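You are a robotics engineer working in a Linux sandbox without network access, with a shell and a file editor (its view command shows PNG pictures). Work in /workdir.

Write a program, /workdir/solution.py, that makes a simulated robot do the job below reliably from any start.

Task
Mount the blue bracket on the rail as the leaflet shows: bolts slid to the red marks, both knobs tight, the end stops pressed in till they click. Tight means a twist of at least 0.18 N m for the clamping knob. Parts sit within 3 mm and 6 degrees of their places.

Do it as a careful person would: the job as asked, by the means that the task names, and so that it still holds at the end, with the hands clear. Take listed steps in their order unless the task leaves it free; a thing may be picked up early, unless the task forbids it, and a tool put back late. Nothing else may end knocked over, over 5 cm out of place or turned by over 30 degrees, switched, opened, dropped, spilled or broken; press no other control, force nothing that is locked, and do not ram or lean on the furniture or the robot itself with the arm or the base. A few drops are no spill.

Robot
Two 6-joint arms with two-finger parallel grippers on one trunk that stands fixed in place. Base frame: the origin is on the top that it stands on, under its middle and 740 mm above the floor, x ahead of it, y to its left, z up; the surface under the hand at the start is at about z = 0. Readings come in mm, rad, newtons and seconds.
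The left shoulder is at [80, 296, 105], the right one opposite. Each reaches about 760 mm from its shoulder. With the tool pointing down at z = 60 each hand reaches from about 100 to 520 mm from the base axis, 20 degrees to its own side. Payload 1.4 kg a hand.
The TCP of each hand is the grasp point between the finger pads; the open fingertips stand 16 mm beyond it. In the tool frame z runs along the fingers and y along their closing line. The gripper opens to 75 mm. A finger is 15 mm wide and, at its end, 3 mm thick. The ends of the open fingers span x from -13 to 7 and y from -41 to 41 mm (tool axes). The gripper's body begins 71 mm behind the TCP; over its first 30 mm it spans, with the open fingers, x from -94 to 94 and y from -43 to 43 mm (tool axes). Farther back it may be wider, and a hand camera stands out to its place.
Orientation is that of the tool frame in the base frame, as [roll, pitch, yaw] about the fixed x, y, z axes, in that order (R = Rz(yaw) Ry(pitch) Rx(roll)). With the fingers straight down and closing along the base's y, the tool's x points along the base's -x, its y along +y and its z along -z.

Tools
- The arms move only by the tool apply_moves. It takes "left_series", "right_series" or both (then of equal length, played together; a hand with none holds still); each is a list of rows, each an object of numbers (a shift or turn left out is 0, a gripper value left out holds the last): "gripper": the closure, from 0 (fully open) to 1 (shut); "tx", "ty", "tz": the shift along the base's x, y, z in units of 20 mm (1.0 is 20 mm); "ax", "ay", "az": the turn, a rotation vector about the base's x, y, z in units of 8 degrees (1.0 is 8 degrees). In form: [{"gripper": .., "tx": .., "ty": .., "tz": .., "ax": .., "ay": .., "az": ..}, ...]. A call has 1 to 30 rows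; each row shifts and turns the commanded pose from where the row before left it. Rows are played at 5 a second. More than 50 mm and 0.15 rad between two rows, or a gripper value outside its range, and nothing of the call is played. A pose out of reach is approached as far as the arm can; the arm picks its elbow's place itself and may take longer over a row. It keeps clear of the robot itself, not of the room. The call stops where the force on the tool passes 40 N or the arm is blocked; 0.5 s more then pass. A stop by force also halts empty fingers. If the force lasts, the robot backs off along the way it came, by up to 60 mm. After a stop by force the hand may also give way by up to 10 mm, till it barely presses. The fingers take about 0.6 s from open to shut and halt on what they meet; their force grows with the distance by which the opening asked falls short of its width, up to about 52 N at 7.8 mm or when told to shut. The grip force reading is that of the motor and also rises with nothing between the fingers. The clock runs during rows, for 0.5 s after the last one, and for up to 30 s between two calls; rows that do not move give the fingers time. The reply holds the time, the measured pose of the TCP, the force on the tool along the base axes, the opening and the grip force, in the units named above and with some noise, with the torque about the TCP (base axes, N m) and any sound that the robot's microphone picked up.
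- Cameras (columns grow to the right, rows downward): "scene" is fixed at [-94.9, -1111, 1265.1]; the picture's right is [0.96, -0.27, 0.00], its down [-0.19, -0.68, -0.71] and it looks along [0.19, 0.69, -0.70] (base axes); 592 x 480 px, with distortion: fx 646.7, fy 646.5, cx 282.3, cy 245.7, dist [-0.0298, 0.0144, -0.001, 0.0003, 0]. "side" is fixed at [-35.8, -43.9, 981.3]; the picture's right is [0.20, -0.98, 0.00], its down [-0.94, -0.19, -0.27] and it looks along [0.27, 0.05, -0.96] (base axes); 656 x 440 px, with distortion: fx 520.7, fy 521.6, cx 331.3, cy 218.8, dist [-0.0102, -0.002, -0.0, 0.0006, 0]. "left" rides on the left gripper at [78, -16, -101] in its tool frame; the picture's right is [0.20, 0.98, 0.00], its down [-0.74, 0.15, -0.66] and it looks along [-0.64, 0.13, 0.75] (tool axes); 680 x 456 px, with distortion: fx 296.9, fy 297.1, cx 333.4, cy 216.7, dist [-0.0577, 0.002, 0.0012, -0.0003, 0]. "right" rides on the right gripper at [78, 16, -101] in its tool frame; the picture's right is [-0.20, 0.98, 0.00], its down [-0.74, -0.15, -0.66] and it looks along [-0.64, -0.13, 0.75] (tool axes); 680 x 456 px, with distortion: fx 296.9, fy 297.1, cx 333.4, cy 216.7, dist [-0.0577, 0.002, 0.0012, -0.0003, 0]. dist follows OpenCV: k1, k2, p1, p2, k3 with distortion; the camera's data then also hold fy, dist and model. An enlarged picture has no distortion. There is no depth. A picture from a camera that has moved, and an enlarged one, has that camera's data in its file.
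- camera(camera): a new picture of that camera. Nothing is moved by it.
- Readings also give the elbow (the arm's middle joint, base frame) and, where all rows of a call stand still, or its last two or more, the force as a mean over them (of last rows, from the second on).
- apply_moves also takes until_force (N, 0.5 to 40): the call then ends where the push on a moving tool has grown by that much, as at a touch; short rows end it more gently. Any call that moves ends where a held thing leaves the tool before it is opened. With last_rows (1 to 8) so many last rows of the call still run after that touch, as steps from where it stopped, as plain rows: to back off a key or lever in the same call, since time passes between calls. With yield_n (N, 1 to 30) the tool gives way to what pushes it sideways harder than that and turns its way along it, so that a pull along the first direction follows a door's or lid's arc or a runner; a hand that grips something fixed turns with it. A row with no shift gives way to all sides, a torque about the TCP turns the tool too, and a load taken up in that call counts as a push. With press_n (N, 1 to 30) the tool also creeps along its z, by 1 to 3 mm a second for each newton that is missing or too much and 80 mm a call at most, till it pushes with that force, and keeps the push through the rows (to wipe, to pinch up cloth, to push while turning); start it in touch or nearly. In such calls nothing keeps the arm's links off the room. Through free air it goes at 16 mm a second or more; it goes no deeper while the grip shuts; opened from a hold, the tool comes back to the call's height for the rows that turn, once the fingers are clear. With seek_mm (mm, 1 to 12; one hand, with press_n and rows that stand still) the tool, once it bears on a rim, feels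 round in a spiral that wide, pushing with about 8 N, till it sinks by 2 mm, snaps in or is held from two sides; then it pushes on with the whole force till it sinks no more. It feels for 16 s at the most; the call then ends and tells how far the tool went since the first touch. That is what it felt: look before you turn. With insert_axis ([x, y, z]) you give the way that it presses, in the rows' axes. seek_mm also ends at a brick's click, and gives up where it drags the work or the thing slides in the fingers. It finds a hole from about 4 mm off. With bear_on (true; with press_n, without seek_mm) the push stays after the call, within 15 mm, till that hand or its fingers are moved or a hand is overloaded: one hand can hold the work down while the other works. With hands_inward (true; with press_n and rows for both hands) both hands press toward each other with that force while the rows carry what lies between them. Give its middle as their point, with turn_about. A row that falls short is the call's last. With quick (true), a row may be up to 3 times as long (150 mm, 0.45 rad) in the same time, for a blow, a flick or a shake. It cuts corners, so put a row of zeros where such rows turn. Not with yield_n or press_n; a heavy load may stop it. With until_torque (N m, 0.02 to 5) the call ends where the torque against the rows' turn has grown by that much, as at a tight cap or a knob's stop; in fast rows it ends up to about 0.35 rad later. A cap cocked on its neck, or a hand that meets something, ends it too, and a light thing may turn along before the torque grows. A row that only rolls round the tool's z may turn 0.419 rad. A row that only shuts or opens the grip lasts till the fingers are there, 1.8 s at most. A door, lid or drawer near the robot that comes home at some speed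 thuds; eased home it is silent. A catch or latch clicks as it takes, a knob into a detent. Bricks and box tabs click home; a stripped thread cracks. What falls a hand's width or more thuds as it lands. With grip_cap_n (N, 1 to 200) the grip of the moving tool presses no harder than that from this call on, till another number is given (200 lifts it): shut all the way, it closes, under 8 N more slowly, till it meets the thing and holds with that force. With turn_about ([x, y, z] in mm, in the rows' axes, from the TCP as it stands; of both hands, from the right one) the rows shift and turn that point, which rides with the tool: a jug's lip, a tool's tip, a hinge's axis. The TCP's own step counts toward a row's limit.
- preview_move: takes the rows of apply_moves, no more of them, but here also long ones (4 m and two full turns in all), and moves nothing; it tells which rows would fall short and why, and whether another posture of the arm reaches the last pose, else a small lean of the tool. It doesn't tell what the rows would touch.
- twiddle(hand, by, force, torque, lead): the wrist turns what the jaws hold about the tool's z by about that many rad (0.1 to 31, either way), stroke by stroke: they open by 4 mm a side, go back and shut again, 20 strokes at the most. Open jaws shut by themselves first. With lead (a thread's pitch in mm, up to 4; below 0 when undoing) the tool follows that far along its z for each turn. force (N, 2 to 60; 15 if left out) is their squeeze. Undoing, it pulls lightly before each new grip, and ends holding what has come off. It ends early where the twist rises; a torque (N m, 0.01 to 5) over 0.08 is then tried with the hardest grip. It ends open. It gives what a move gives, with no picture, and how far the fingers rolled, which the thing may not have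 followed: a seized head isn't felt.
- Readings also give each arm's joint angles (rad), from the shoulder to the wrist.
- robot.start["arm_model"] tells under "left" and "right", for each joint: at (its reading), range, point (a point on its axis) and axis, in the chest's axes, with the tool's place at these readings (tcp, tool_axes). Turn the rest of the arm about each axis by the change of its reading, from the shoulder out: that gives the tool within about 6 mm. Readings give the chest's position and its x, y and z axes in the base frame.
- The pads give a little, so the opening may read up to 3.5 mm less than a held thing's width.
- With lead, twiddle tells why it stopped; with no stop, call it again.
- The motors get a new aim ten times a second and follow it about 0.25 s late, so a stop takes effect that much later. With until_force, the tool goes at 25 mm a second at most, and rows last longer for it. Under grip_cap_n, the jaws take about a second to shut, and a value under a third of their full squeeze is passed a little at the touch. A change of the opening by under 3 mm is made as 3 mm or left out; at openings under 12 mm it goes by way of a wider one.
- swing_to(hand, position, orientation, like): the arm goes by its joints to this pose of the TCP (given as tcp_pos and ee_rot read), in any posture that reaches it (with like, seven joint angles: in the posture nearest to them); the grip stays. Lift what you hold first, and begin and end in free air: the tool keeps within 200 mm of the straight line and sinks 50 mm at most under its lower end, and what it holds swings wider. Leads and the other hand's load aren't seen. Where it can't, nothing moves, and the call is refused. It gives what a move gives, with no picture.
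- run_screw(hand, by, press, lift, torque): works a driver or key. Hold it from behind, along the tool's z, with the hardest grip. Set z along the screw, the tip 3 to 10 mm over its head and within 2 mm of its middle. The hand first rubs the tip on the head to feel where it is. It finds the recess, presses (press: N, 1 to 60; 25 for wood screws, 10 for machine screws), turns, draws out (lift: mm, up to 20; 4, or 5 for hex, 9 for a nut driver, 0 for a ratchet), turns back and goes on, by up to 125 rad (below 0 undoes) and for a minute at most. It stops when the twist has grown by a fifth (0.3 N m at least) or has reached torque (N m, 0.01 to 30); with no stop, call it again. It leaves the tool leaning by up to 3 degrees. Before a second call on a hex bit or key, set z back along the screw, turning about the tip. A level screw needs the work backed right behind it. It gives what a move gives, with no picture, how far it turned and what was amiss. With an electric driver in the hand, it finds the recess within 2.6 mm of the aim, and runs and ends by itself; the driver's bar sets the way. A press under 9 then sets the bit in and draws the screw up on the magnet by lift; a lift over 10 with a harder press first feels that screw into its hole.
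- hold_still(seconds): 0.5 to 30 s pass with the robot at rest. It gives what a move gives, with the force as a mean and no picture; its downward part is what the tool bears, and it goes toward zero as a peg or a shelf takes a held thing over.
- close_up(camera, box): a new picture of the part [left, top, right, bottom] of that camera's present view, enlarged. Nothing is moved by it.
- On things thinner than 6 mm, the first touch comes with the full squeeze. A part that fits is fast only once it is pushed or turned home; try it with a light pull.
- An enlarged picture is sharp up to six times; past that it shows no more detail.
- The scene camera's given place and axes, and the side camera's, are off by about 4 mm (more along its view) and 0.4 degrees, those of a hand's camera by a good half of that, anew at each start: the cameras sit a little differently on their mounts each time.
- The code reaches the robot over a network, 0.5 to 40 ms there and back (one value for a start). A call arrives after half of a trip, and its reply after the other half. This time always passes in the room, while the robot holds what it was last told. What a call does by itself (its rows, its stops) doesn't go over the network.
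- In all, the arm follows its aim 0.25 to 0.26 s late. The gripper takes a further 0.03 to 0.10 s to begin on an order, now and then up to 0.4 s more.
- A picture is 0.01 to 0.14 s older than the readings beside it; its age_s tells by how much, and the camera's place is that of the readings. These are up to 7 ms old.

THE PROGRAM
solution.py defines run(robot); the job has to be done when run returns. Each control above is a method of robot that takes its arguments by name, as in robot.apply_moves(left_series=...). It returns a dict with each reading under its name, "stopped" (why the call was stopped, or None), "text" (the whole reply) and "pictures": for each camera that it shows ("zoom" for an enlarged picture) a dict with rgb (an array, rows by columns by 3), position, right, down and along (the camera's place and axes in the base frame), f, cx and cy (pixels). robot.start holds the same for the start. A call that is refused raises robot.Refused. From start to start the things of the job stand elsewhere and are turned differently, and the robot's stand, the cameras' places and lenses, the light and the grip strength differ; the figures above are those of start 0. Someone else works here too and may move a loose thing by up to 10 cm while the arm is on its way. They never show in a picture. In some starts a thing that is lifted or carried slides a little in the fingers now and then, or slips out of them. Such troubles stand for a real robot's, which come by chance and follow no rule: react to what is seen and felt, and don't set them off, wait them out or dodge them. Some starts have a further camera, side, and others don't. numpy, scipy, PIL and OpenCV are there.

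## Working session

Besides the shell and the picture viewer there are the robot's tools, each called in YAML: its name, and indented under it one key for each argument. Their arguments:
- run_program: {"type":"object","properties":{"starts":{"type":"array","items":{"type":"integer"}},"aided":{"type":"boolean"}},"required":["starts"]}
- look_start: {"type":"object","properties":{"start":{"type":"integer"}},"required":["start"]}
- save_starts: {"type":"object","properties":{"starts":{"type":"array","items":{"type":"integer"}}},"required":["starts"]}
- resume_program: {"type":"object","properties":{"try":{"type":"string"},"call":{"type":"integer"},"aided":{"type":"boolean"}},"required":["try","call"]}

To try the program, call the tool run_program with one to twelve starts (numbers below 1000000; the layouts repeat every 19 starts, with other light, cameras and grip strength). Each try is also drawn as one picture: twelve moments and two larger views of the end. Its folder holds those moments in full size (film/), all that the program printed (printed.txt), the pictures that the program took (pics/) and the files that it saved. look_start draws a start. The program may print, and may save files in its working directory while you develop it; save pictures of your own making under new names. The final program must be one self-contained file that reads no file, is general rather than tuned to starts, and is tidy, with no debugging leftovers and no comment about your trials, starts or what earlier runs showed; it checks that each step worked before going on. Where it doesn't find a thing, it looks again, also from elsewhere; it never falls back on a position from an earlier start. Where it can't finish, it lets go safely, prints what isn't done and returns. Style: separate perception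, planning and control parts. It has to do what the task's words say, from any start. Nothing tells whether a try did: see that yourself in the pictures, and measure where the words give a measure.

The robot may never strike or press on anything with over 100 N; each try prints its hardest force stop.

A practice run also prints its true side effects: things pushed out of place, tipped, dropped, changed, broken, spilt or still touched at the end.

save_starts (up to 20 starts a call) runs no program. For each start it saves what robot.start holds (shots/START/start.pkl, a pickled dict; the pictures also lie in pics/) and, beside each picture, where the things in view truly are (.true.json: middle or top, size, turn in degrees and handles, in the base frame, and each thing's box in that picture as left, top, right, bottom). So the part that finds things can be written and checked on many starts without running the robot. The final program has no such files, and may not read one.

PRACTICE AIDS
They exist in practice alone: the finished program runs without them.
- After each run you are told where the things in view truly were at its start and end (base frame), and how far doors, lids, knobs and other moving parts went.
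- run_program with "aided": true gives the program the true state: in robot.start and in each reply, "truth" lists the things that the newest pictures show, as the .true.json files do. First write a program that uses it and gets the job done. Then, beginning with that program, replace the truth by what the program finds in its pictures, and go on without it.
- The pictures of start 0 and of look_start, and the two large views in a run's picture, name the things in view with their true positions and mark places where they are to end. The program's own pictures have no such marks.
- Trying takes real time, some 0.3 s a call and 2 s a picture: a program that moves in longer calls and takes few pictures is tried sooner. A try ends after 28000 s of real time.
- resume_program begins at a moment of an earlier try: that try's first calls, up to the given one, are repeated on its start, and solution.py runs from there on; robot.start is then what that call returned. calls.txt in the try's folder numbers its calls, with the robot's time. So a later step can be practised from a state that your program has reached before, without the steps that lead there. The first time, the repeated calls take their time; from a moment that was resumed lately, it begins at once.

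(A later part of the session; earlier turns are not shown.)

```bash
cd /workdir; cat src/d_planning.py
```

```text
# =============================================================================
# PLANNING: kinematics, clearance, viewpoints, paths, grasps and transfers
# =============================================================================

DOWN = turn(Y, np.pi)          # the tool pointing down, its camera towards the robot
PAD = np.array([-1.5, 0, 0])   # the middle of the fingertips in the tool's x
JOINT_MARGIN = 0.07
RAISE = 40.0                   # how far the hand comes down to a thing and goes up from it
SPARE_OPENING = 12.0
CELL = 10.0
CELLS = np.dstack(np.meshgrid(np.arange(0, 560, CELL), np.arange(-660, 660, CELL), [0.0], indexing="ij"))


class Chain:
    """An arm's kinematics: a turning base, three parallel joints, then wrist yaw and roll."""

    def __init__(self, start, side):
        model = start["arm_model"][side]
        used = [k for k, axis in enumerate(model["axis"]) if any(axis)]
        chest = pose(np.array(start["chest axes"], float).T, start["chest position"])
        self.at, self.limits = np.array(model["at"])[used], np.array(model["range"])[used]
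        self.points = transform(chest, np.array(model["point"])[used])
        self.axes = unit(np.array(model["axis"])[used] @ chest[:3, :3].T)
        self.home = chest @ pose(Rotation.from_matrix(np.array(model["tool_axes"]).T).as_matrix(), model["tcp"])
        self.wrist = self.points[5] + self.axes[5] * ((self.points[4] - self.points[5]) @ self.axes[5])

    def forward(self, q, joints=6):
        """The tool's pose; for fewer joints, the motion that these give to the rest of the arm."""
        T = np.eye(4)
        for k in range(joints):
            T = T @ turn(self.axes[k], q[..., k] - self.at[k], self.points[k])
        return T @ self.home if joints == 6 else T

    def inverse(self, T):
        """The joint angles with the elbow up; NaN where the pose is too far."""
        (up, pitch, _, _, yaw, roll), (base, shoulder, elbow, hinge, _, _) = self.axes, self.points
        motion = T @ inverse(self.home)
        swing = angle_about(up, self.wrist - base, transform(motion, self.wrist) - base)
        motion = turn(up, -swing, base) @ motion
        R = motion[..., :3, :3]
        aside = (np.arcsin(np.clip(R @ roll @ pitch, -1, 1)) - np.arcsin(roll @ pitch)) * np.sign(
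            np.cross(yaw, roll) @ pitch)
        dip = angle_about(pitch, roll, R @ roll)
        rolled = angle_about(roll, pitch, (turn(yaw, -aside) @ turn(pitch, -dip))[..., :3, :3] @ R @ pitch)
        span = transform(motion, self.wrist) - transform(turn(pitch, dip), self.wrist - hinge) - shoulder
        upper, fore = elbow - shoulder, hinge - elbow
        cosine = (length(span) ** 2 - upper @ upper - fore @ fore) / (2 * length(upper) * length(fore))
        bend = np.arccos(np.where(abs(cosine) < 1, cosine, np.nan)) - angle_about(pitch, upper, fore)
        lean = angle_about(pitch, upper + transform(turn(pitch, bend), fore), span)
        return wrapped(self.at + np.stack([swing, lean, bend, dip - lean - bend, aside, rolled], -1))


def finger_points():
    """Points over the surface of the finger on the +y side, densest at the tip."""
    points = []
    for z in (16, 14.5, 11, 7, 3, -2.3, -8, -14, -20, -28, -35, -42, -48, -57, -70):
        x0, x1, y0, y1 = (np.interp(-z, -FINGER_CUTS[:, 0], FINGER_CUTS[:, k]) for k in range(1, 5))
        points.append(grid(np.linspace(x0, x1, 2 + int((x1 - x0) / (6 + (16 - z) / 5))), (y0, y1), (z,)))
    return np.vstack(points)


FINGER_POINTS = finger_points()
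HAND_BALLS = np.vstack([
    grid(np.linspace(-88, 2, 6), (-37, 0, 37), (-79,), (8,)),
    [(-44, 0, -110, 34), (-44, 0, -140, 34), (-44, 0, -170, 48), (10, 0, -122, 12), (45, 0, -118, 18)]])


def room(points, radii, bodies, far=30.0):
    """The least gap between a set of balls and the table or any of the bodies."""
    gaps = np.minimum(points[..., 2], far + radii)
    for shape, T in bodies:
        corners = transform(T, shape.corners)
        near = points[..., 2] < corners[:, 2].max() + far + radii
        local = transform(inverse(T), points[near])
        reach = far + np.broadcast_to(radii, near.shape)[near, None]
        inside = ((local > shape.low - reach) & (local < shape.high + reach)).all(1)
        near[near] = inside
        gaps[near] = np.minimum(gaps[near], shape.distance(local[inside]))
    return (gaps - radii).min(-1)


class ArmModel:
    """What the planner knows of an arm. Its joint angles are true ones: readings plus offsets."""

    def __init__(self, chain, mount):
        self.chain, self.mount, self.offsets = chain, mount, np.zeros(6)

    @property
    def base(self):
        return self.chain.points[0] * (1, 1, 0)

    def leeway(self, q):
        """How far the joints are from their ends; negative or NaN when out of reach."""
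        low, high = self.chain.limits.T + self.offsets
        return np.minimum(np.minimum(q - low, high - q).min(-1), q[..., 2] - 0.3) - JOINT_MARGIN

    def clearance(self, q, opening, bodies, floor=-50.0, load=None):
        """The least gap between the arm and the bodies; the fingertips may come close to the floor."""
        tool = self.chain.forward(q)
        half = np.broadcast_to(opening, q.shape[:-1])[..., None, None] / 2
        fingers = np.concatenate([(FINGER_POINTS + half * Y) * (1, s, 1) for s in SIDES], -2)
        allowance = 0.03 * (FINGERTIP - np.tile(FINGER_POINTS[:, 2], 2))
        fingers = transform(tool, fingers)
        tips = allowance < 0.3
        fingers[..., tips, 2] = np.maximum(fingers[..., tips, 2], np.asarray(floor)[..., None] + 5)
        balls = np.vstack([HAND_BALLS, np.r_[self.mount[:3, 3] - 12 * self.mount[:3, 2], 18]])
        if load is not None:
            balls = np.vstack([balls, np.c_[load, np.zeros(len(load))]])
        forearm = np.linspace(self.chain.points[2], self.chain.points[3], 5)[2:]
        points = [fingers, transform(tool, balls[:, :3]), transform(self.chain.forward(q, 3), forearm)]
        return room(np.concatenate(points, -2), np.r_[allowance, balls[:, 3] + 3, np.full(3, 50)], bodies)

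    def effort(self, tools, opening, bodies, floor=-50.0, least=1.0):
        """A cost for each tool pose: high near joint ends and obstacles, infinite where it can't be taken."""
        q = self.chain.inverse(tools)
        leeway, cost = self.leeway(q), np.full(tools.shape[:-2], np.inf)
        ok = leeway > 0
        if ok.any():
            opening, floor = (np.broadcast_to(a, ok.shape)[ok] for a in (opening, floor))
            gap = self.clearance(q[ok], opening, bodies, floor)
            cost[ok] = np.where(gap > least, 8 / (1 + np.maximum(gap, 0)) + 0.1 / (0.05 + leeway[ok]), np.inf)
        return cost

    def post_as_read(self):
        """The robot keeps clear of its post by its readings, so the post seems to stand there too."""
        tool = moved(turn(Z, heading(-self.base)) @ DOWN, (110, 0, 75))
        return POST.shape, tool @ inverse(self.chain.forward(self.chain.inverse(tool) - self.offsets))

    def ready(self, bearing):
        """A raised, drawn-in posture that faces the given way."""
        q = np.r_[0, -0.15, 1.55, 1.35, np.pi / 2, 0]
        swing = wrapped(bearing - heading(self.chain.wrist - self.base)) * self.chain.axes[0, 2]
        return q + np.r_[self.chain.at[0] + swing, np.zeros(5)]

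    def line(self, A, B, step):
        """Joint angles along the straight way of the tool from A to B."""
        twist = difference(B, A)
        rows = int(max(length(twist[:3]), 150 * length(twist[3:])) / step) + 1
        return self.chain.inverse(nudged(A, np.linspace(0, 1, rows + 1)[1:, None] * twist))

    def path(self, start, goal, opening, bodies, load=None):
        """The corners of a clear way between two postures, or None."""
        def lifts(q):
            drawn_in = np.r_[q[0], self.ready(0)[1:5], q[5]]
            return [q, q - (0, 0.12, 0, 0, 0, 0), q - (0, 0.3, 0, 0, 0, 0), drawn_in]

        wanted = min(15, self.clearance(np.array([start, goal]), opening, bodies, load=load).min() - 1)
        ways = [np.array([start, a, b, goal]) for a in lifts(start) for b in lifts(goal)]
        for way in sorted(ways, key=lambda way: length(np.diff(way, axis=0)).sum()):
            dense = np.vstack([np.linspace(a, b, 2 + int(abs(b - a).max() / 0.03)) for a, b in zip(way, way[1:])])
            if self.clearance(dense, opening, bodies, load=load).min() >= wanted:
                return way
        return None

    def viewpoints(self, target, distance, opening, bodies, screens, near, least):
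        """Postures, best first, from which the camera sees a point clear of the fingers."""
        yaw, pitch, roll = grid(np.arange(0, 360, 15), (-15, 0, 15, 30), (-25, 0, 25)).T * DEG
        tools = turn(Z, yaw) @ DOWN @ turn(Y, pitch) @ turn(X, roll)
        ray = unit(np.array([0, 0, 85]) - self.mount[:3, 3])
        tools = moved(tools, target - transform(tools, self.mount[:3, 3] + distance * ray))
        q, slant = self.chain.inverse(tools), angle_between(tools[:, :3, :3] @ ray, -Z)
        cost = self.effort(tools, opening, bodies, least=least) + 4 * slant ** 2 + 0.5 * length(q - near)
        for k in np.argsort(cost)[:np.isfinite(cost).sum()]:
            eye = transform(tools[k], self.mount[:3, 3])
            if cast(screens, eye, unit(target - eye)[None])[0][0] > distance - 25:
                yield q[k]


class Scene:
    """What is known of the table: the rail, the parts on it, loose parts and everything else."""

    def __init__(self, arms):
        foot = Kind("arm's foot", Shape([Solid(lathe([(62, 0), (62, 190)], 10), DARK)]), DARK)
        self.fixed = [Thing(POST, np.eye(4))] + [Thing(foot, pose(p=arm.base)) for arm in arms]
        self.leaflet = self.rail = None
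        self.boards, self.loose = [], []
        self.bare = np.zeros(CELLS.shape[:2], bool)
        self.mounted = {}   # (kind, end): pose in the rail's frame

    def on_rail(self, rail=None, skip=()):
        rail = self.rail if rail is None else rail
        return [(kind.shape, rail @ T) for (kind, end), T in self.mounted.items() if (kind, end) not in skip]

    def standing(self, skip=()):
        """Every body on the table; `skip` names loose things, boards or (kind, end) pairs to leave out."""
        things = self.fixed + self.boards + self.loose + ([self.leaflet] if self.leaflet else [])
        rail = [] if self.rail is None else [(RAIL.shape, self.rail)] + self.on_rail(skip=skip)
        return [thing.body for thing in things if thing not in skip] + rail

    def obstacles(self, arm, skip=()):
        """Until the leaflet has been seen, the far side of the table counts as taken."""
        unseen = [] if self.leaflet else [(LEAFLET.shape, shift(390, y) @ turn(Z, -np.pi / 2)) for y in (-200, 200)]
        return self.standing(skip) + unseen + [arm.post_as_read()]

    def level(self, place, margin=0.0):
        """The height of the top under a place, with the boards taken wider by a margin."""
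        point = np.r_[place[:2], BOARD_TOP / 2]
        inside = [(abs(transform(inverse(board.pose), point))[:2] < board.kind.shape.high[:2] + margin).all()
                  for board in self.boards]
        return BOARD_TOP if any(inside) else 0.0


class Grasps:
    """The ways to take a part, its symmetry aside, as tool poses in the part's frame."""

    STEP = 7.5

    def __init__(self, *families):
        """Each family: the point pinched, turns about z, width, depth past that point, greatest lean."""
        rows = [(point, yaw, width, depth, lean) for point, yaws, width, depth, most in families
                for yaw in yaws for lean in np.arange(-most, most + 1, self.STEP)]
        points, yaws, self.widths, self.depths, leans = (np.array(column, float) for column in zip(*rows))
        pads = PAD + (FINGERTIP - self.depths)[:, None] * Z
        self.tools = pose(p=points) @ turn(Z, yaws * DEG) @ turn(Y, leans * DEG) @ DOWN @ pose(p=-pads)
        alike = (yaws[:, None] == yaws) & (self.widths[:, None] == self.widths)
        self.lean_gap = np.where(alike, abs(leans[:, None] - leans), np.inf)


GRASPS = {
    BOLT: Grasps(((0, 0, 25.5), range(0, 180, 30), 10, 6, 90)),
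    BRACKET: Grasps(((0, 29, 32), (0, 180), 5, 9, 15)),
    WASHER: Grasps(((0, 0, 2), (0,), 24, 4, 0)),
    KNOB: Grasps(((0, 0, 18), (0,), 31, 5.5, 180)),
    STOP: Grasps(((0, 0, 8), (0,), 32, 5, 180), ((0, 0, 8), (90,), 14, 5, 180))}


def place_of(kind, end):
    """Where a part belongs, in the rail's frame."""
    if kind is BRACKET:
        return shift(z=RAIL_TOP)
    if kind is STOP:
        return shift(end * STOP_PLACE, 0, RAIL_TOP)
    height = {BOLT: SLOT_FLOOR, WASHER: RAIL_TOP + PLATE, KNOB: RAIL_TOP + PLATE + WASHER_HEIGHT}[kind]
    return shift(end * MARK, 0, height)


def route_of(kind, end):
    """Poses, in the rail's frame, that a part passes on the way to its place."""
    place = place_of(kind, end)
    if kind is BOLT:
        return np.array([shift(end * x, 0, SLOT_FLOOR + z) for x, z in
                         ((LANDING, 30), (LANDING, 0), (SLOT_END, 0), (65, 0), (MARK, 0), (MARK, 30))])
    return pose(p=np.outer((40, 20, 4.5 if kind is WASHER else 0), Z)) @ place


def route_costs(arm, kind, route, grasps, widths, bodies):
    """For each symmetric turn of the part and each grasp: the cost of taking it along a route."""
    tools = route[:, None, None] @ kind.alike()[:, None] @ grasps
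    lean = angle_between(tools[0, ..., :3, 2], -Z)
    cost, ok = np.full(lean.shape, np.inf), lean < 24 * DEG
    openings = np.broadcast_to(widths, ok.shape)[ok] + 8
    efforts = arm.effort(tools[:, ok], openings, bodies, least=0.0)
    cost[ok] = efforts.max(0) + 25 * lean[ok] ** 2
    return cost


def pick_costs(arm, kind, T, floor, bodies):
    """For each grasp of a part that lies on a floor: the cost and the tool's pose."""
    grasps = GRASPS[kind]
    tools = T @ kind.alike()[:, None] @ grasps.tools
    lean, skew = angle_between(tools[..., :3, 2], -Z), abs(tools[..., 2, 1])
    corners = FINGER_POINTS[FINGER_POINTS[:, 2] > 10]
    lowest = transform(tools, corners * (1, 0, 1))[..., 2].min(-1) - skew * (grasps.widths + SPARE_OPENING) / 2
    back = np.maximum(floor + 0.6 - lowest, 0) / np.maximum(np.cos(lean), 0.1)
    tools = tools @ pose(p=-back[..., None] * Z)
    ok = (lean < 54 * DEG) & (skew < 0.3) & (grasps.depths - back > 1.2)
    cost = np.where(ok, 2 * lean ** 2 + 25 * skew ** 2 + 0.3 * back, np.inf)
    for lift, spare, share in ((0, SPARE_OPENING, 1), (RAISE, SPARE_OPENING, 0.3), (15, SPARE_OPENING, 0), (0, 0, 0)):
        ok = np.isfinite(cost)
        openings = np.broadcast_to(grasps.widths, ok.shape)[ok] + spare
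        effort = arm.effort(moved(tools[ok], lift * Z), openings, bodies, floor)
        cost[ok] += np.where(np.isfinite(effort), share * np.minimum(effort, 99), np.inf)
    best, each = cost.argmin(0), np.arange(cost.shape[1])
    return cost[best, each], tools[best, each]


@dataclass
class Transfer:
    arm: ArmModel
    grasp: np.ndarray      # the tool's pose in the part's frame
    width: float
    cost: float
    end: int = 0           # the end of the rail that the part goes to
    relay: np.ndarray = None   # or the tool's pose where it is set down to be taken anew


def free_spots(scene, arms, part, count=2):
    """Roomy places of bare table for a part: some for each arm, some that both reach."""
    spots = CELLS[scene.bare] + 5 * Z
    bodies = scene.obstacles(arms[0], [part])
    gap = np.min([shape.distance(transform(inverse(T), spots)) for shape, T in bodies], 0)
    unseen = cv2.distanceTransform(np.pad(scene.bare, 1).astype(np.uint8), cv2.DIST_L2, 3)[1:-1, 1:-1]
    gap = np.minimum(gap, CELL * unseen[scene.bare] + 15) - part.kind.shape.radius
    strain = [np.maximum(abs(length(spots - arm.base) - 300) - 50, 0) for arm in arms]
    chosen = []
    for awkward in (*strain, np.max(strain, 0)):
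        worth = np.where(gap > 8, np.minimum(gap, 70) - 0.4 * awkward - 0.03 * length(spots - part.centre), -np.inf)
        for _ in range(count):
            for spot in chosen:
                worth[length(spots - spot) < 70] = -np.inf
            if len(spots) and np.isfinite(worth.max()):
                chosen.append(spots[worth.argmax()] * (1, 1, 0))
    return chosen


def plan_transfer(scene, arms, part, ends, avoid=()):
    """The next move of a part: straight to the rail if it can go there, else to a better pose.

    `avoid` lists transfers that have failed; grasps like theirs cost more.
    """
    kind, grasps = part.kind, GRASPS[part.kind]
    bodies = [scene.obstacles(arm, [part]) for arm in arms]
    floor = BOARD_TOP * (transform(part.pose, kind.shape.corners)[:, 2].min() > BOARD_TOP - 5)
    pick, tools = map(np.array, zip(*[pick_costs(arm, kind, part.pose, floor, b) for arm, b in zip(arms, bodies)]))
    for failed in avoid:
        turned = np.trace((part.pose @ failed.grasp)[:3, :3].T @ tools[..., :3, :3], axis1=-2, axis2=-1)
        pick += 3 * (turned > 2.9)
    goal = np.array([[route_costs(arm, kind, scene.rail @ route_of(kind, end), grasps.tools, grasps.widths, b).min(0)
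                      for arm, b in zip(arms, bodies)] for end in ends])
    total, onward = pick + goal.min(0), None
    if not total.min() < 12 and np.isfinite(pick).any():
        onward, relays = relay_costs(scene, arms, part, bodies, goal.min(0))
        total = pick + np.minimum(goal.min(0), onward)
    a, g = np.unravel_index(total.argmin(), total.shape)
    if not np.isfinite(total[a, g]):
        return None
    transfer = Transfer(arms[a], inverse(part.pose) @ tools[a, g], grasps.widths[g], total[a, g])
    if onward is not None and onward[a, g] < goal[:, a, g].min():
        transfer.relay = relays[a, g]
    else:
        transfer.end = ends[goal[:, a, g].argmin()]
    return transfer


def relay_costs(scene, arms, part, bodies, goal):
    """For each arm and grasp: the cost to the rail by way of the table, and where to set the part down.

    A part may be set down a little tilted, since it settles by itself.
    """
    kind, grasps = part.kind, GRASPS[part.kind]
    rests = kind.rests[:2] if kind is not BRACKET else kind.rests[:1]
    states = [kind.resting(rest, yaw, spot) for spot in free_spots(scene, arms, part) for rest in rests
              for yaw in np.arange(0, 360 / (1 if rest[1] else kind.folds), 30) * DEG]
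    if not states:
        return np.full(goal.shape, np.inf), None
    found = [[pick_costs(arm, kind, T, 0.0, b) for T in states] for arm, b in zip(arms, bodies)]
    pick, tools = (np.array([[pair[k] for pair in row] for row in found]) for k in (0, 1))
    tilted = np.where(grasps.lean_gap <= 2 * grasps.STEP, (grasps.lean_gap / 6) ** 2, np.inf)
    like = np.array([[(row + tilted).argmin(1) for row in rows] for rows in pick])
    put = np.take_along_axis(pick, like, 2) + tilted[np.arange(len(tilted)), like] + 5
    onward = np.full(goal.shape, np.inf)
    for _ in range(4):
        remaining = (pick + np.minimum(goal, onward)[:, None]).min((0, 2))
        via = put + remaining[:, None]
        onward = via.min(1)
    arm, grasp = np.indices(goal.shape)
    state = via.argmin(1)
    return onward, tools[arm, state, like[arm, state, grasp]]
```

```bash
cd /workdir; cat src/e_control.py src/f_survey.py
```

```text
# =============================================================================
# CONTROL: moving the soft arms exactly, gripping, and taking pictures
# =============================================================================

ROW_NAMES = ("tx", "ty", "tz", "ax", "ay", "az")
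ROW_UNITS = np.repeat([20.0, 8 * DEG], 3)
DITHER = np.array([1, 1, -1, 1, -1, 1])


class Trouble(Exception):
    """Something didn't go as planned."""


class Arm(ArmModel):
    """One arm with its gripper and camera.

    Friction lets each joint trail its command by some slack, so moves lead by that slack
    and the command is then taken back to the middle, where the joint stays put.
    """

    def __init__(self, robot, side):
        self.robot, self.side, self.lens = robot, side, robot.start["pictures"][side]
        super().__init__(Chain(robot.start, side), np.eye(4))
        self.note(robot.start)
        self.mount = inverse(self.tool) @ stated_pose(self.lens)
        self.wood = wood_chroma(self.lens)
        self.command, self.slack = self.reading, np.full(6, 0.016)
        self.held = None   # the part in the fingers, with its pose in the tool frame

    def note(self, reply):
        R = Rotation.from_euler("xyz", reply[f"{self.side}_ee_rot"]).as_matrix()
        self.reading = self.chain.inverse(pose(R, reply[f"{self.side}_tcp_pos"]))
        self.opening = float(reply[f"{self.side}_width"])
        self.wrench = np.r_[reply[f"{self.side}_wrist_force"], reply[f"{self.side}_ft_torque"]]
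        self.report = reply["text"]

    @property
    def joints(self):
        return self.reading + self.offsets

    @property
    def tool(self):
        return self.chain.forward(self.joints)

    def send(self, rows):
        for first in range(0, len(rows), 30):
            reply = self.robot.apply_moves(**{f"{self.side}_series": rows[first:first + 30]})
            self.note(reply)
            if reply["stopped"]:
                self.command = self.reading
                raise Trouble(f"the {self.side} arm stopped: {reply['stopped']}")

    def play(self, commands):
        """Send these joint commands, one a row; steps too long for a row are split."""
        poses, rows = self.chain.forward(np.vstack([self.command, commands])), []
        for A, B in zip(poses, poses[1:]):
            twist = difference(B, A)
            parts = int(max(length(twist[:3]) / 48, length(twist[3:]) / 0.145)) + 1
            rows += [dict(zip(ROW_NAMES, map(float, twist / parts / ROW_UNITS)))] * parts
        self.send(rows)
        self.command = np.array(commands[-1])

    def leading(self, path):
        """Commands that make the joints follow a path of true angles in spite of their friction."""
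        link, lead, commands = self.reading, np.zeros(6), []
        for q in np.asarray(path) - self.offsets:
            if not np.isfinite(q).all():
                raise Trouble(f"the way is out of the {self.side} arm's reach")
            moving = abs(q - link) > 0.001
            lead = np.where(moving, np.sign(q - link) * self.slack, lead)
            if not commands:
                commands.append(link + lead)
            link = np.where(moving, q, link)
            commands.append(link + lead)
        return commands

    def follow(self, path):
        commands = self.leading(path)
        self.play(commands + [commands[-1]] * 2 + [path[-1] - self.offsets])

    def slide(self, T, step=8.0):
        """Move the tool straight to T, by about `step` mm a row."""
        self.follow(self.line(self.tool, T, step))

    def settle(self, q):
        """Go to a posture close by and rock the joints ever less, which centres them in their slack."""
        middle, rocks = q - self.offsets, []
        for k, extra in enumerate((0.007, 0.006, 0.003, 0.002, -0.001, -0.002, -0.005, -0.006)):
            rocks += [middle + (-1) ** k * DITHER * np.maximum(self.slack + extra, 0)] * 2
        self.play(self.leading([q]) + rocks + [middle])
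        self.command = self.reading

    def reach(self, T, tolerance=0.5, tries=3):
        """Bring the tool exactly to a pose close by."""
        for _ in range(tries):
            self.settle(self.chain.inverse(T))
            if length(self.tool[:3, 3] - T[:3, 3]) < tolerance:
                break

    def sweep(self, corners):
        """Follow the corners of a way through free air, easing in and out."""
        dense = np.vstack([np.linspace(a, b, 20) for a, b in zip(corners, corners[1:])])
        tools = self.chain.forward(dense)
        steps = np.array([difference(B, A) for A, B in zip(tools, tools[1:])])
        size = np.r_[0, np.cumsum(np.maximum(length(steps[:, :3]) / 36, length(steps[:, 3:]) / 0.125) + 1e-9)]
        rows = np.arange(int(size[-1]) + 3)
        speed = np.minimum(np.minimum(rows, rows[::-1]) * 0.4 + 0.25, 1)
        at = np.cumsum(speed) / speed.sum() * size[-1]
        self.follow(np.column_stack([np.interp(at, size, column) for column in dense.T]))

    def travel(self, goal, bodies):
        """Go to a posture by a way that keeps the arm and its load clear of the bodies."""
        load = None if self.held is None else transform(self.held.pose, self.held.kind.shape.corners)
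        way = self.path(self.joints, goal, self.opening, bodies, load)
        if way is None:
            raise Trouble(f"no clear way for the {self.side} arm")
        self.sweep(way)
        if abs(self.joints - goal).max() > 0.08:
            self.command = self.reading
            raise Trouble(f"the {self.side} arm fell short")

    def feel_slack(self):
        """Rock all joints past their friction, in free air, to learn its size and the middle."""
        middle, swing, ends = self.command, 0.06, []
        for sign in (1, -1, 1):
            self.play(np.vstack([np.linspace(self.command, middle + sign * swing * DITHER, 5), [middle + sign * swing * DITHER]]))
            ends.append(self.reading)
        self.slack = np.clip(swing - abs(ends[2] - ends[1]) / 2, 0.002, 0.05)
        self.command = self.command + (ends[1] + ends[2]) / 2 - middle
        self.follow([self.joints])

    def grip(self, opening):
        self.send([{"gripper": float(np.clip(1 - opening / FULL_OPENING, 0, 1))}])

    def look(self, points=None):
        """A view from the hand's camera; an enlarged one if points are given that it has to show."""
        camera = self.tool @ self.mount
        if points is None:
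            picture = self.robot.camera(camera=self.side)["pictures"][self.side]
        else:
            picture = self.robot.close_up(camera=self.side, box=self.frame(camera, points))["pictures"]["zoom"]
        hand = [(make_fingers(round(self.opening, 1)), self.tool), (PALM, self.tool)]
        return View(picture, camera, self.wood, hand)

    def frame(self, camera, points):
        """The box of the camera's picture that holds these points."""
        lens = Lens(self.lens, camera)
        slopes = np.clip((lens.project(points) - lens.middle) / lens.focal, -1.3, 1.3)
        bent = 1 + (0 if self.lens.get("dist") is None else self.lens["dist"][0]) * (slopes ** 2).sum(1, keepdims=True)
        pixels = np.clip(slopes * bent * lens.focal + lens.middle, 0, lens.size)
        half = lens.size * np.clip((np.ptp(pixels, axis=0) / lens.size).max(), 1 / 6, 1) / 2
        middle = np.clip((pixels.min(0) + pixels.max(0)) / 2, half, lens.size - half)
        return [int(v) for v in (*(middle - half), *(middle + half))]

    def find_fingers(self):
        """Correct the camera's place on the hand by where it sees the fingers."""
        fingers = make_fingers(round(self.opening, 1), 0, 4)
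        view = self.look(transform(self.tool, np.vstack([fingers.corners, [(0, 0, 30)]])))
        view.hand = []
        rest = [(make_fingers(round(self.opening, 1), 4), self.tool)]
        found = fit(fingers, self.tool, [view], rest, (2, 2, 3, 0.004, 0.004, 0.004), view.pose, (24, 14, 8, 4, 3))
        if found.support > 0.25:
            self.mount = inverse(found.pose) @ view.pose
        return found.support > 0.25


def calibrate(arms, mounts, sightings, rail):
    """Fit the joints' offsets and the cameras' places to sightings of the rail; returns the rail's pose.

    A sighting holds the arm, its joint readings and the rail's pose in the camera's frame.
    """
    def unpack(x):
        flat = shift(*x[:2]) @ turn(Z, x[2])
        return flat, x[3:].reshape(-1, 12)

    def misfit(x):
        flat, tweaks = unpack(x)
        errors = [(tweaks / np.repeat([0.04, 0.4, 0.003], [6, 3, 3])).ravel()]
        for arm, mount, tweak in zip(arms, mounts, tweaks):
            own = [(reading, seen) for by, reading, seen in sightings if by is arm]
            if own:
                readings, seen = map(np.array, zip(*own))
                tools = flat @ inverse(nudged(np.eye(4), tweak[6:]) @ mount @ seen)
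                errors.append(np.nan_to_num(arm.chain.inverse(tools) - readings - tweak[:6], nan=1).ravel() / 0.003)
        return np.concatenate(errors)

    guess = np.r_[rail[:2, 3], heading(rail[:3, 0]), np.ravel([np.r_[arm.offsets, np.zeros(6)] for arm in arms])]
    flat, tweaks = unpack(least_squares(misfit, guess, loss="soft_l1", f_scale=1.5, x_scale="jac").x)
    for arm, mount, tweak in zip(arms, mounts, tweaks):
        arm.offsets, arm.mount = tweak[:6], nudged(np.eye(4), tweak[6:]) @ mount
    return flat


# =============================================================================
# THE JOB
# =============================================================================

GOOD = 0.62          # the score from which a sighting is believed
LOOSE_SPREAD = (4, 4, 6, 0.08, 0.08, 0.15)
LOOKOUTS = [(x, s * y) for s in (1, -1) for x, y in ((170, 70), (320, 70), (320, 230), (190, 230), (190, 390), (320, 390))]
FAR_LOOKOUTS = [(x, s * y) for s in (1, -1) for x, y in ((90, 130), (250, 0), (410, 150), (420, 330), (280, 520), (120, 520))]


def around(point, radius):
    return np.asarray(point) + radius * np.vstack([np.eye(3), -np.eye(3)])


class Surveyor:
    """Uses the hands' cameras to calibrate the arms and to keep the scene up to date."""

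    def __init__(self, robot):
        self.arms = [Arm(robot, side) for side in ("left", "right")]
        self.scene, self.active = Scene(self.arms), None

    def park(self, arm):
        arm.travel(arm.ready(np.sign(arm.base[1]) * 70 * DEG), self.scene.obstacles(arm))

    def use(self, arm):
        """Only one arm is over the table at a time."""
        if self.active not in (None, arm):
            self.park(self.active)
        self.active = arm

    def nearest_arms(self, place):
        """The arms in the order of their fitness to look at a place."""
        return sorted(self.arms, key=lambda arm: length(arm.base[:2] - place[:2]) - 130 * (arm is self.active))

    def view_from(self, arm, target, distance, near=None, least=15.0, skip=(), rank=0):
        """Bring an arm's camera to see a point; tells whether there was a way."""
        bodies, near = self.scene.obstacles(arm), arm.joints if near is None else near
        sights = arm.viewpoints(np.asarray(target, float), distance, arm.opening, bodies,
                                self.scene.standing(skip), near, least)
        for q in itertools.islice(sights, rank, rank + 3):
            self.use(arm)
            try:
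                arm.travel(q, bodies)
                return True
            except Trouble:
                continue
        return False

    def get_ready(self):
        for arm in self.arms:
            arm.find_fingers()
            arm.sweep([arm.joints, arm.ready(heading(arm.tool[:3, 3] - arm.base))])
            arm.feel_slack()
            self.park(arm)
        self.calibrate_arms()
        self.find_leaflet()
        self.find_things()

    def search_rail(self, arm):
        """Look for the rail anywhere on the table; returns the view and the rail's pose."""
        first = [] if self.scene.rail is None else [self.scene.rail[:2, 3]]
        for place in first + sorted([(240, 0)] + LOOKOUTS, key=lambda p: length(np.array(p) - (240, 0))):
            if self.view_from(arm, (*place, 60), 270, least=35, skip=self.scene.boards):
                view, others = arm.look(), [thing.body for thing in self.scene.fixed]
                found = locate(RAIL, [view], others, np.r_[place, 0], 170, (20, 20, 20, 0.1, 0.1, 0.1), 4, 10)
                if found.score > 0.5:
                    return view, found.pose
        raise Trouble("the rail wasn't found")

    def see_rail(self, view, others=(), reach=4.0):
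        """The rail's pose as a view shows it, or None if it isn't near where it was."""
        rail = self.scene.rail
        found = sight(RAIL, rail, [view], [*self.scene.on_rail(), *others], (reach, reach, reach, 0.02, 0.02, 0.02), reach=reach)
        return found.pose if found.support > 0.35 else None

    def calibrate_arms(self):
        """See the rail from several postures of each arm, and fit the arms' errors to that."""
        mounts, sightings = [arm.mount for arm in self.arms], []
        for arm in self.arms:
            view, seen = self.search_rail(arm)
            if self.scene.rail is None:
                self.scene.rail = seen
            sightings.append((arm, arm.reading, inverse(view.pose) @ seen))
            self.scene.rail = calibrate(self.arms, mounts, sightings, self.scene.rail)
            for along, roll in ((-50, -1.5), (50, -1.5), (50, 0), (-50, 0), (-50, 1.5), (50, 1.5)):
                near = np.r_[arm.joints[:3], 1.2, np.pi / 2, 3 * roll]
                if self.view_from(arm, transform(self.scene.rail, (along, 0, RAIL_TOP + 1)), 190, near, 25):
                    view = arm.look()
                    seen = self.see_rail(view, reach=10)
                    if seen is not None:
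                        sightings.append((arm, arm.reading, inverse(view.pose) @ seen))
                        self.scene.rail = calibrate(self.arms, mounts, sightings, self.scene.rail)
        self.sightings = sightings

    def find_leaflet(self):
        for arm, y in itertools.product(self.nearest_arms(np.zeros(2)), (0, 150, -150)):
            self.use(arm)
            arm.travel(arm.ready(heading(np.array([450, y, 0]) - arm.base)), self.scene.obstacles(arm))
            view, others = arm.look(), self.scene.standing()
            for T in coarse_poses(LEAFLET_FOOT, [view], [view.hidden(others)], np.array([450, y, 0.0]), 250,
                                  LEAFLET_FOOT.rests)[:1]:
                found = sight(LEAFLET, T, [view], others, (15, 15, 2, 0.01, 0.01, 0.05), reach=15)
                if found.support > 0.3:
                    self.scene.leaflet = Thing(LEAFLET, found.pose)
                    return

    def missing(self, kind):
        held = [arm.held for arm in self.arms if arm.held]
        known = [part.kind for part in self.scene.loose + held] + [k for k, _ in self.scene.mounted]
        return kind.count - known.count(kind)

    def find_things(self):
        views = [self.scan(place) for place in sorted(LOOKOUTS, key=lambda p: p[1] > 0)]
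        self.find_boards([view for view in views if view is not None])

    def scan(self, place):
        """Look at a stretch of table and bring the loose parts up to date; returns the view."""
        scene, target = self.scene, np.r_[place, 20.0]
        arm = next((arm for arm in self.nearest_arms(target) if self.view_from(arm, target, 290, skip=scene.loose)), None)
        if arm is None:
            return None
        view = arm.look()
        hidden = view.hidden(scene.standing(scene.boards + scene.loose))
        bare = np.float32(view.colours[WOOD] > 0.5) * ~hidden
        scene.bare |= (sample(bare, view.project(CELLS), 0) > 0.9) & (length(CELLS - view.eye) < 550)
        for kind in PARTS:
            self.spot(arm, view, kind)
        return view

    def spot(self, arm, view, kind):
        """Take a close look at each unexplained patch that might be a missing part of this kind."""
        scene, looked = self.scene, []
        for place in patches(kind, view, view.hidden(scene.standing(scene.boards), 4), 20):
            looked += [part.centre for part in scene.loose if part.kind is kind]
            near = any(length((place - other)[:2]) < kind.shape.radius for other in looked)
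            if self.missing(kind) and not near and self.within_reach(place) and length(place - view.eye) < 420:
                looked.append(place)
                found = self.inspect(arm, kind, place)
                if found is not None:
                    scene.loose.append(Thing(kind, found))

    def within_reach(self, place):
        return place[0] > 20 and min(length((place - arm.base)[:2]) for arm in self.arms) < 520

    def inspect(self, arm, kind, place, skip=()):
        """The pose of a part near a place, from a close-up; None if there is none to be seen."""
        radius, others = kind.shape.radius, self.scene.standing([*self.scene.boards, *skip])
        view = arm.look(around(place, 1.3 * radius + 12))
        seed = np.r_[place[:2], np.mean(kind.heights)]
        found = locate(kind, [view], others, seed, 0.7 * radius + 8, LOOSE_SPREAD)
        if found.score < GOOD or not view.shows(transform(found.pose, kind.shape.corners)).all():
            return None
        return settled(kind, found, view, others).pose

    def find_boards(self, views):
        scene = self.scene
        for _ in BOARDS:
            others = scene.standing()
            seeds = [(place, view) for view in views
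                     for place in patches(BOARDS[0], view, view.hidden(others), BOARD_TOP, 0.3)[:1]]
            seeds.sort(key=lambda pair: length(pair[0] - pair[1].eye))
            for place, _ in seeds[:3]:
                close = sorted(views, key=lambda view: angle_between(place - view.eye, view.pose[:3, :3] @ (0, -0.3, 1)))[:4]
                found, kind = max(((locate(kind, close, others, place * (1, 1, 0), 90, (8, 8, 1, 0.005, 0.005, 0.05), 2, 6), kind)
                                   for kind in BOARDS), key=lambda pair: pair[0].score)
                if found.score > 0.35:
                    scene.boards.append(Thing(kind, found.pose))
                    break
```

```bash
cd /workdir; cat runs/013_start0/calls.txt | cut -c1-200; ls runs/013_start0/pics; cat dev/p1.py; cat dev/truth.py
```

```text
1 0.1 s close_up
2 2.8 s apply_moves
3 4.5 s apply_moves
4 6.2 s apply_moves
5 8.1 s apply_moves
6 9.6 s apply_moves
7 13.7 s apply_moves
8 13.8 s close_up
9 16.5 s apply_moves
10 18.2 s apply_moves
11 19.9 s apply_moves
12 21.7 s apply_moves
13 23.2 s apply_moves
14 27.3 s apply_moves
000_left.json
000_left.png
000_right.json
000_right.png
000_scene.json
000_scene.png
000_side.json
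000_side.png
001_zoom.json
001_zoom.png
010_zoom.json
010_zoom.png
import sys,pickle,time; sys.path[:0]=['/workdir/build','/workdir/dev']
from core import *
from truth import truth
np.set_printoptions(precision=1,suppress=True,linewidth=170)
KIND={'short slot bolt':BOLT,'gold washer':WASHER,'clamping knob':KNOB,'end stop':STOP,'angle bracket':BRACKET,'slotted rail':RAIL,'short bolt board':BOARDS[0],'bracket board':BOARDS[1]}
def world(i):
    s=pickle.load(open(f'/workdir/shots/{i}/start.pkl','rb')); arms=[]
    for h in('left','right'):
        T=pose(Rotation.from_euler('xyz',s[h+'_ee_rot']).as_matrix(),s[h+'_tcp_pos']); a=ArmModel(Chain(s,h),inverse(T)@stated_pose(s['pictures'][h])); a.side=h; arms.append(a)
    sc=Scene(arms)
    for t in truth(i):
        if 'size' not in t: continue
        yaw=t['yaw']*DEG; c=np.array(t['centre'])
        if t['name']=='rail leaflet': sc.leaflet=Thing(LEAFLET,shift(*c[:2])@turn(Z,yaw)@shift(y=-96)); continue
        k=KIND[t['name']]
        if k is RAIL: sc.rail=shift(*c[:2])@turn(Z,yaw)
        elif k in BOARDS: sc.boards.append(Thing(k,shift(*c[:2])@turn(Z,yaw)))
        else:
            rest=min(k.rests,key=lambda r:abs(abs(r[1])-t['tilt'])); z=t['foot_top_z'][0]; z=0 if z<6 else z
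            sc.loose.append(Thing(k,k.resting(rest,yaw,(c[0],c[1],z)))); sc.loose[-1].tilt=t['tilt']
    sc.bare=(CELLS[...,0]>50)&(CELLS[...,0]<460)&(abs(CELLS[...,1])<520)
    return sc,arms
if __name__=='__main__':
  sc,arms=world(0); ch=arms[0].chain; q=np.random.default_rng(0).uniform([-1.5,-.5,.6,-1.4,.3,-2],[1.5,1.2,2.5,1.4,2.8,2],(1000,6)); e=abs(ch.inverse(ch.forward(q))-q).max(1); print('ik',np.percentile(e,[50,90,99])*1000)
  for a in arms: print(a.chain.forward(a.ready(0))[:3,3],a.chain.forward(a.ready(1.3))[:3,3])
  for i in map(int,sys.argv[1:]):
    sc,arms=world(i); out=[]; t0=time.time()
    for k in PARTS:
        ends=[1] if k is BRACKET else [-1,1]
        for p in [p for p in sc.loose if p.kind is k]:
            o=k.name[:4]+(str(p.tilt) if p.tilt else '')+':'
            for _ in range(5):
                t=plan_transfer(sc,arms,p,ends)
                if t is None: o+='NONE'; break
                lean=angle_between((p.pose@t.grasp)[:3,2],-Z)/DEG
                o+='%s%.0f'%(t.arm.side[0].upper(),t.cost)+('/%.0f'%lean if lean>5 else '')
                if t.relay is None: ends.remove(t.end); sc.mounted[k,t.end]=place_of(k,t.end); break
                T=t.relay@inverse(t.grasp); 
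                rest=min(k.rests[:2],key=lambda r:abs(abs(r[1])*DEG-angle_between(T[:3,2],Z)))
                zz=Z if rest[1]==0 else unit(T[:3,2]*(1,1,0))*np.sin(rest[1]*DEG)+Z*np.cos(rest[1]*DEG)
                T=pose(aligning(T[:3,2],zz)@T[:3,:3],T[:3,3]); p.pose=moved(T,-Z*transform(T,k.shape.corners)[:,2].min()); o+='>(%d,%d,%d)'%(*p.centre[:2],rest[1])
            sc.loose.remove(p); out.append(o)
    print(i,'%.0fs'%(time.time()-t0),' '.join(out),flush=True)
import json,glob,numpy as np
def truth(i):
    seen={}
    for f in glob.glob(f'/workdir/shots/{i}/pics/*.true.json'):
        d=json.load(open(f)); d=d['things'] if isinstance(d,dict) and 'things' in d else d
        for t in d: seen[(t['name'],tuple(t.get('centre',t.get('top',[]))))]=t
    return list(seen.values())
```

View /workdir/runs/013_start0/film.png

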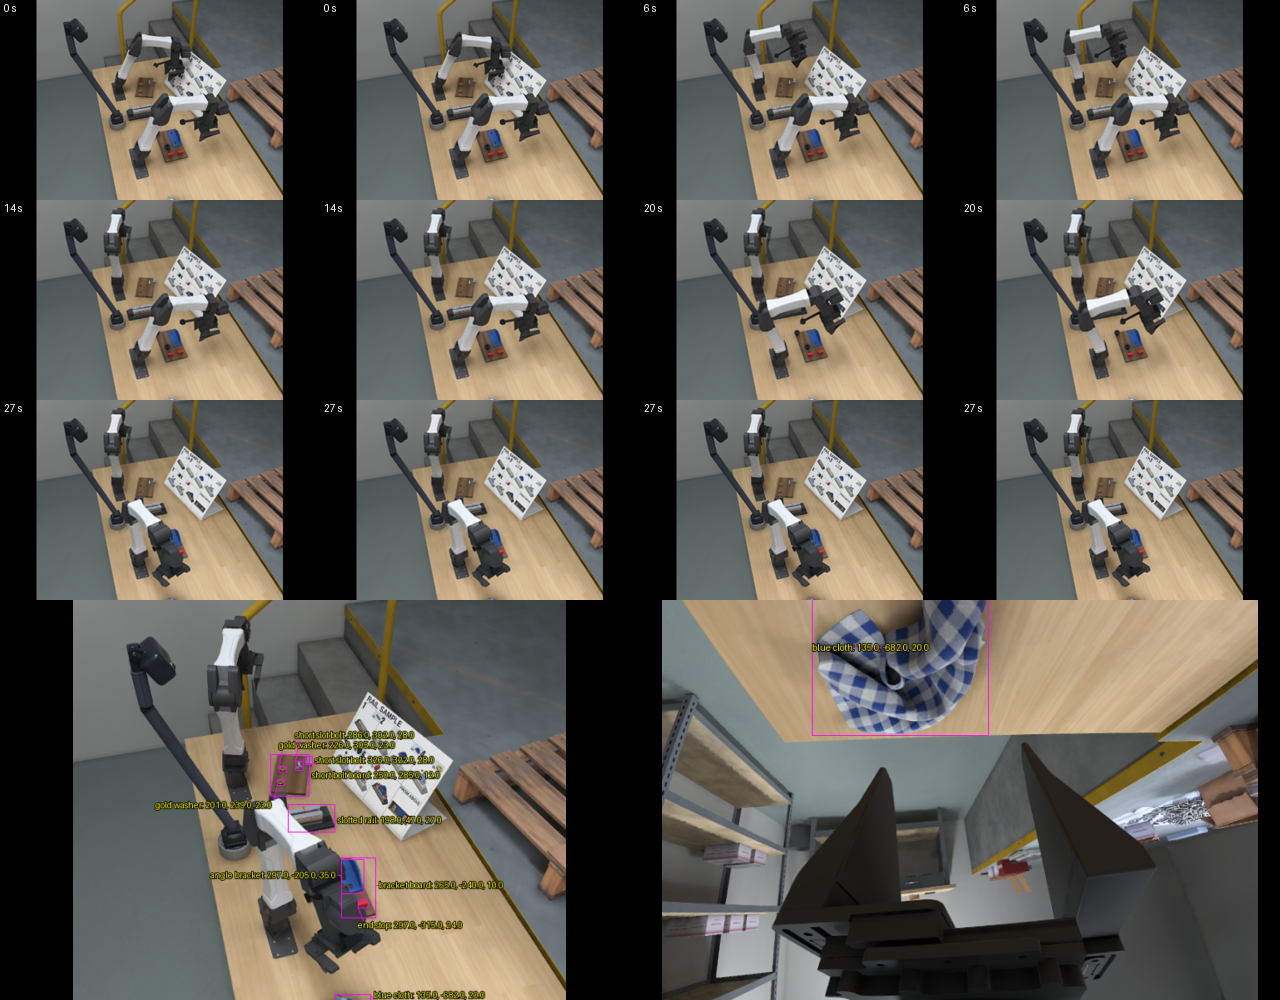

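```bash
cd /workdir; df -h . | tail -1; du -sh runs; cat runs/013_start0/pics/010_zoom.json; cat runs/013_start0/printed.txt | head; sed -n 1,80p dev/vis0.py | cut -c1-220
```

```text
/dev/vda        252G  1.7G   80G   2% /
128M	runs
{"position": [318.4, -278.8, 229.7], "right": [0.2083, 0.978, 0.0097], "down": [0.7449, -0.165, 0.6465], "along": [0.6338, -0.1275, -0.7629], "f": 634.9, "cx": 323.5, "cy": 152.9, "age_s": 0.039}import sys,json,glob,pickle
sys.path.insert(0,'/workdir/dev')
from a_geometry import *
np.set_printoptions(precision=2,suppress=True,linewidth=170)
class View:
    def __init__(s,pic):
        s.f=float(pic['f']); s.c=np.array([pic['cx'],pic['cy']],float)
        R=np.array([pic['right'],pic['down'],pic['along']],float).T; u,_,v=np.linalg.svd(R)
        s.pose=pose(u@v,pic['position']); rgb=pic['rgb']; s.h,s.w=rgb.shape[:2]
        if 'dist' in pic:
            K=np.array([[s.f,0,s.c[0]],[0,pic['fy'],s.c[1]],[0,0,1]]); K2=K.copy(); K2[1,1]=s.f
            rgb=cv2.undistort(rgb,K,np.array(pic['dist'],float),None,K2)
        s.rgb=rgb; s.img=cv2.GaussianBlur(rgb.astype(np.float32),(0,0),0.7)
    def project(s,P):
        q=transform(inverse(s.pose),P); return q[...,:2]/np.maximum(q[...,2:],1)*s.f+s.c
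    def rays(s,uv): return unit(np.c_[(uv-s.c)/s.f,np.ones(len(uv))])@s.pose[:3,:3].T
def load(png):
    c=json.load(open(png[:-4]+'.json')); c['rgb']=cv2.imread(png)[...,::-1].copy(); return View(c)
def cast(scene,o,rays):
    D=np.full(len(rays),np.inf); N=np.zeros((len(rays),3)); C=np.zeros(len(rays),int); O=np.full(len(rays),-1)
    for k,(sh,T) in enumerate(scene):
        d,n,c=sh.cast(transform(inverse(T),o),rays@T[:3,:3]); m=d<D
        D[m]=d[m]; N[m]=n[m]@T[:3,:3].T; C[m]=c[m]; O[m]=k
    return D,N,C,O
def samples(sh,T,v,others=(),step=5):
    eye=transform(inverse(T),v.pose[:3,3]); A,B=sh.corners[sh.edge_ends.T]
    facing=np.einsum('ekj,ej->ek',sh.edge_normals,eye-A)>0
    sharp=np.einsum('ej,ej->e',sh.edge_normals[:,0],sh.edge_normals[:,1])<np.cos(50*DEG)
    use=np.flatnonzero((facing[:,0]!=facing[:,1])&~sh.edge_of_hole|sharp&(facing.any(1)|sh.edge_of_hole))
    a,b=v.project(transform(T,A[use])),v.project(transform(T,B[use]))
    cum=np.r_[0,np.cumsum(np.minimum(np.linalg.norm(b-a,axis=1),1500))]
    s=np.arange(step/2,cum[-1],step); k=np.searchsorted(cum,s)-1; t=(s-cum[k])/(cum[k+1]-cum[k]); e=use[k]
    P=A[e]+t[:,None]*(B[e]-A[e]); W=transform(T,P); uv=v.project(W); tan=unit(b-a)[k]; n=np.c_[-tan[:,1],tan[:,0]]
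    ok=(uv>3).all(1)&(uv<(v.w-4,v.h-4)).all(1)&((W-v.pose[:3,3])@v.pose[:3,2]>10)
    e,t,P,W,uv,n=[x[ok] for x in (e,t,P,W,uv,n)]
    o=v.pose[:3,3]; dist=np.linalg.norm(W-o,axis=1); m=len(e); off=0.4
    D,N,C,O=[x.reshape(2,m,*x.shape[1:]) for x in cast([(sh,T),*others],o,v.rays(np.r_[uv-off*n,uv+off*n]))]
    tol=0.3+6*off*dist/v.f
    own=(O==0)&(abs(D-dist)<tol)
    with np.errstate(invalid='ignore'):
        real=(C[0]!=C[1])|(np.einsum('ij,ij->i',N[0],N[1])<np.cos(50*DEG))|(abs(D[0]-D[1])>2*tol+1)
    ok=(own.any(0)|((O==0).any(0)&(O!=0).any(0)))&(D.min(0)>dist-tol)&real
    return dict(e=e[ok],t=t[ok],P=P[ok],uv=uv[ok],n=n[ok],C=C[:,ok].T,O=O[:,ok].T)
def draw(v,items,scale=1,img=None,others=()):
    im=cv2.resize(v.rgb[...,::-1],None,fx=scale,fy=scale,interpolation=cv2.INTER_CUBIC) if img is None else img
    for i,(sh,T) in enumerate(items):
        S=samples(sh,T,v,[x for j,x in enumerate(items) if j!=i]+list(others),step=3/scale)
        for p in (S['uv']+0.5)*scale-0.5:
            x,y=int(round(p[0])),int(round(p[1])); im[y,x]=(0,255,0)
    return im
def match(v,S,reach):
    k=np.arange(-reach-2,reach+3,dtype=np.float32); n=S['n']; tan=np.c_[n[:,1],-n[:,0]]
    prof=0
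    for a in (-1.5,0,1.5):
        g=(S['uv'][:,None]+k[None,:,None]*n[:,None]+a*tan[:,None]).astype(np.float32)
        prof=prof+cv2.remap(v.img,g[...,0],g[...,1],cv2.INTER_LINEAR,borderMode=cv2.BORDER_REPLICATE)/3
    g=np.linalg.norm(prof[:,2:]-prof[:,:-2],axis=2)/2; lvl=np.linalg.norm(prof[:,1:-1],axis=2)[:,1:-1]
    l,c,r=g[:,:-2],g[:,1:-1],g[:,2:]
    peak=(c>=l)&(c>r); pos=k[2:-2]+0.5*(l-r)/np.minimum(l-2*c+r,-1e-6)
    rel=c/(lvl+60); w=peak*rel**2/(rel**2+0.05**2)
    return np.where(peak,pos,0),w
def assign(pos,w,at,sigma):
    K=w*np.exp(-0.5*((pos-at[:,None])/sigma)**2); tot=K.sum(1)
    return (K*pos).sum(1)/np.maximum(tot,1e-9), tot/(tot+0.15)*K.max(1)**0.5
def jac(v,W,n):
    q=transform(inverse(v.pose),W); g=np.c_[n,-(n*q[:,:2]).sum(1)/q[:,2]]*v.f/q[:,2:]
    return g@v.pose[:3,:3].T
def fit(sh,T,v,others=(),reaches=(24,12,6,3),prior=(20,0.2)):
    T0=T
    for reach in reaches:
        S=samples(sh,T,v,others); pos,w=match(v,S,reach)
        for sigma in np.array([.5,.5,.35,.35,.25,.25])*reach:
            W=transform(T,S['P']); at=((v.project(W)-S['uv'])*S['n']).sum(1); tgt,wt=assign(pos,w,at,sigma)
            g=jac(v,W,S['n']); Jm=np.c_[g,np.cross(W-T[:3,3],g)]; wt=wt/sigma**2/10
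            Pm=np.diag([1/prior[0]**2]*3+[1/prior[1]**2]*3)
            T=nudged(T,np.linalg.solve(Jm.T@(Jm*wt[:,None])+Pm,Jm.T@(wt*(tgt-at))+Pm@difference(T0,T)))
    return T,(wt*sigma**2*10).mean()
from models0 import build,raw
def bundle(fn,d,free,views,poses,reaches=(8,6,4,3,3,2),others=None,prior=(5,0.05),dprior=2.0,groups=None,verbose=True):
    """views[i] sees the shape at poses[groups[i]]"""
```

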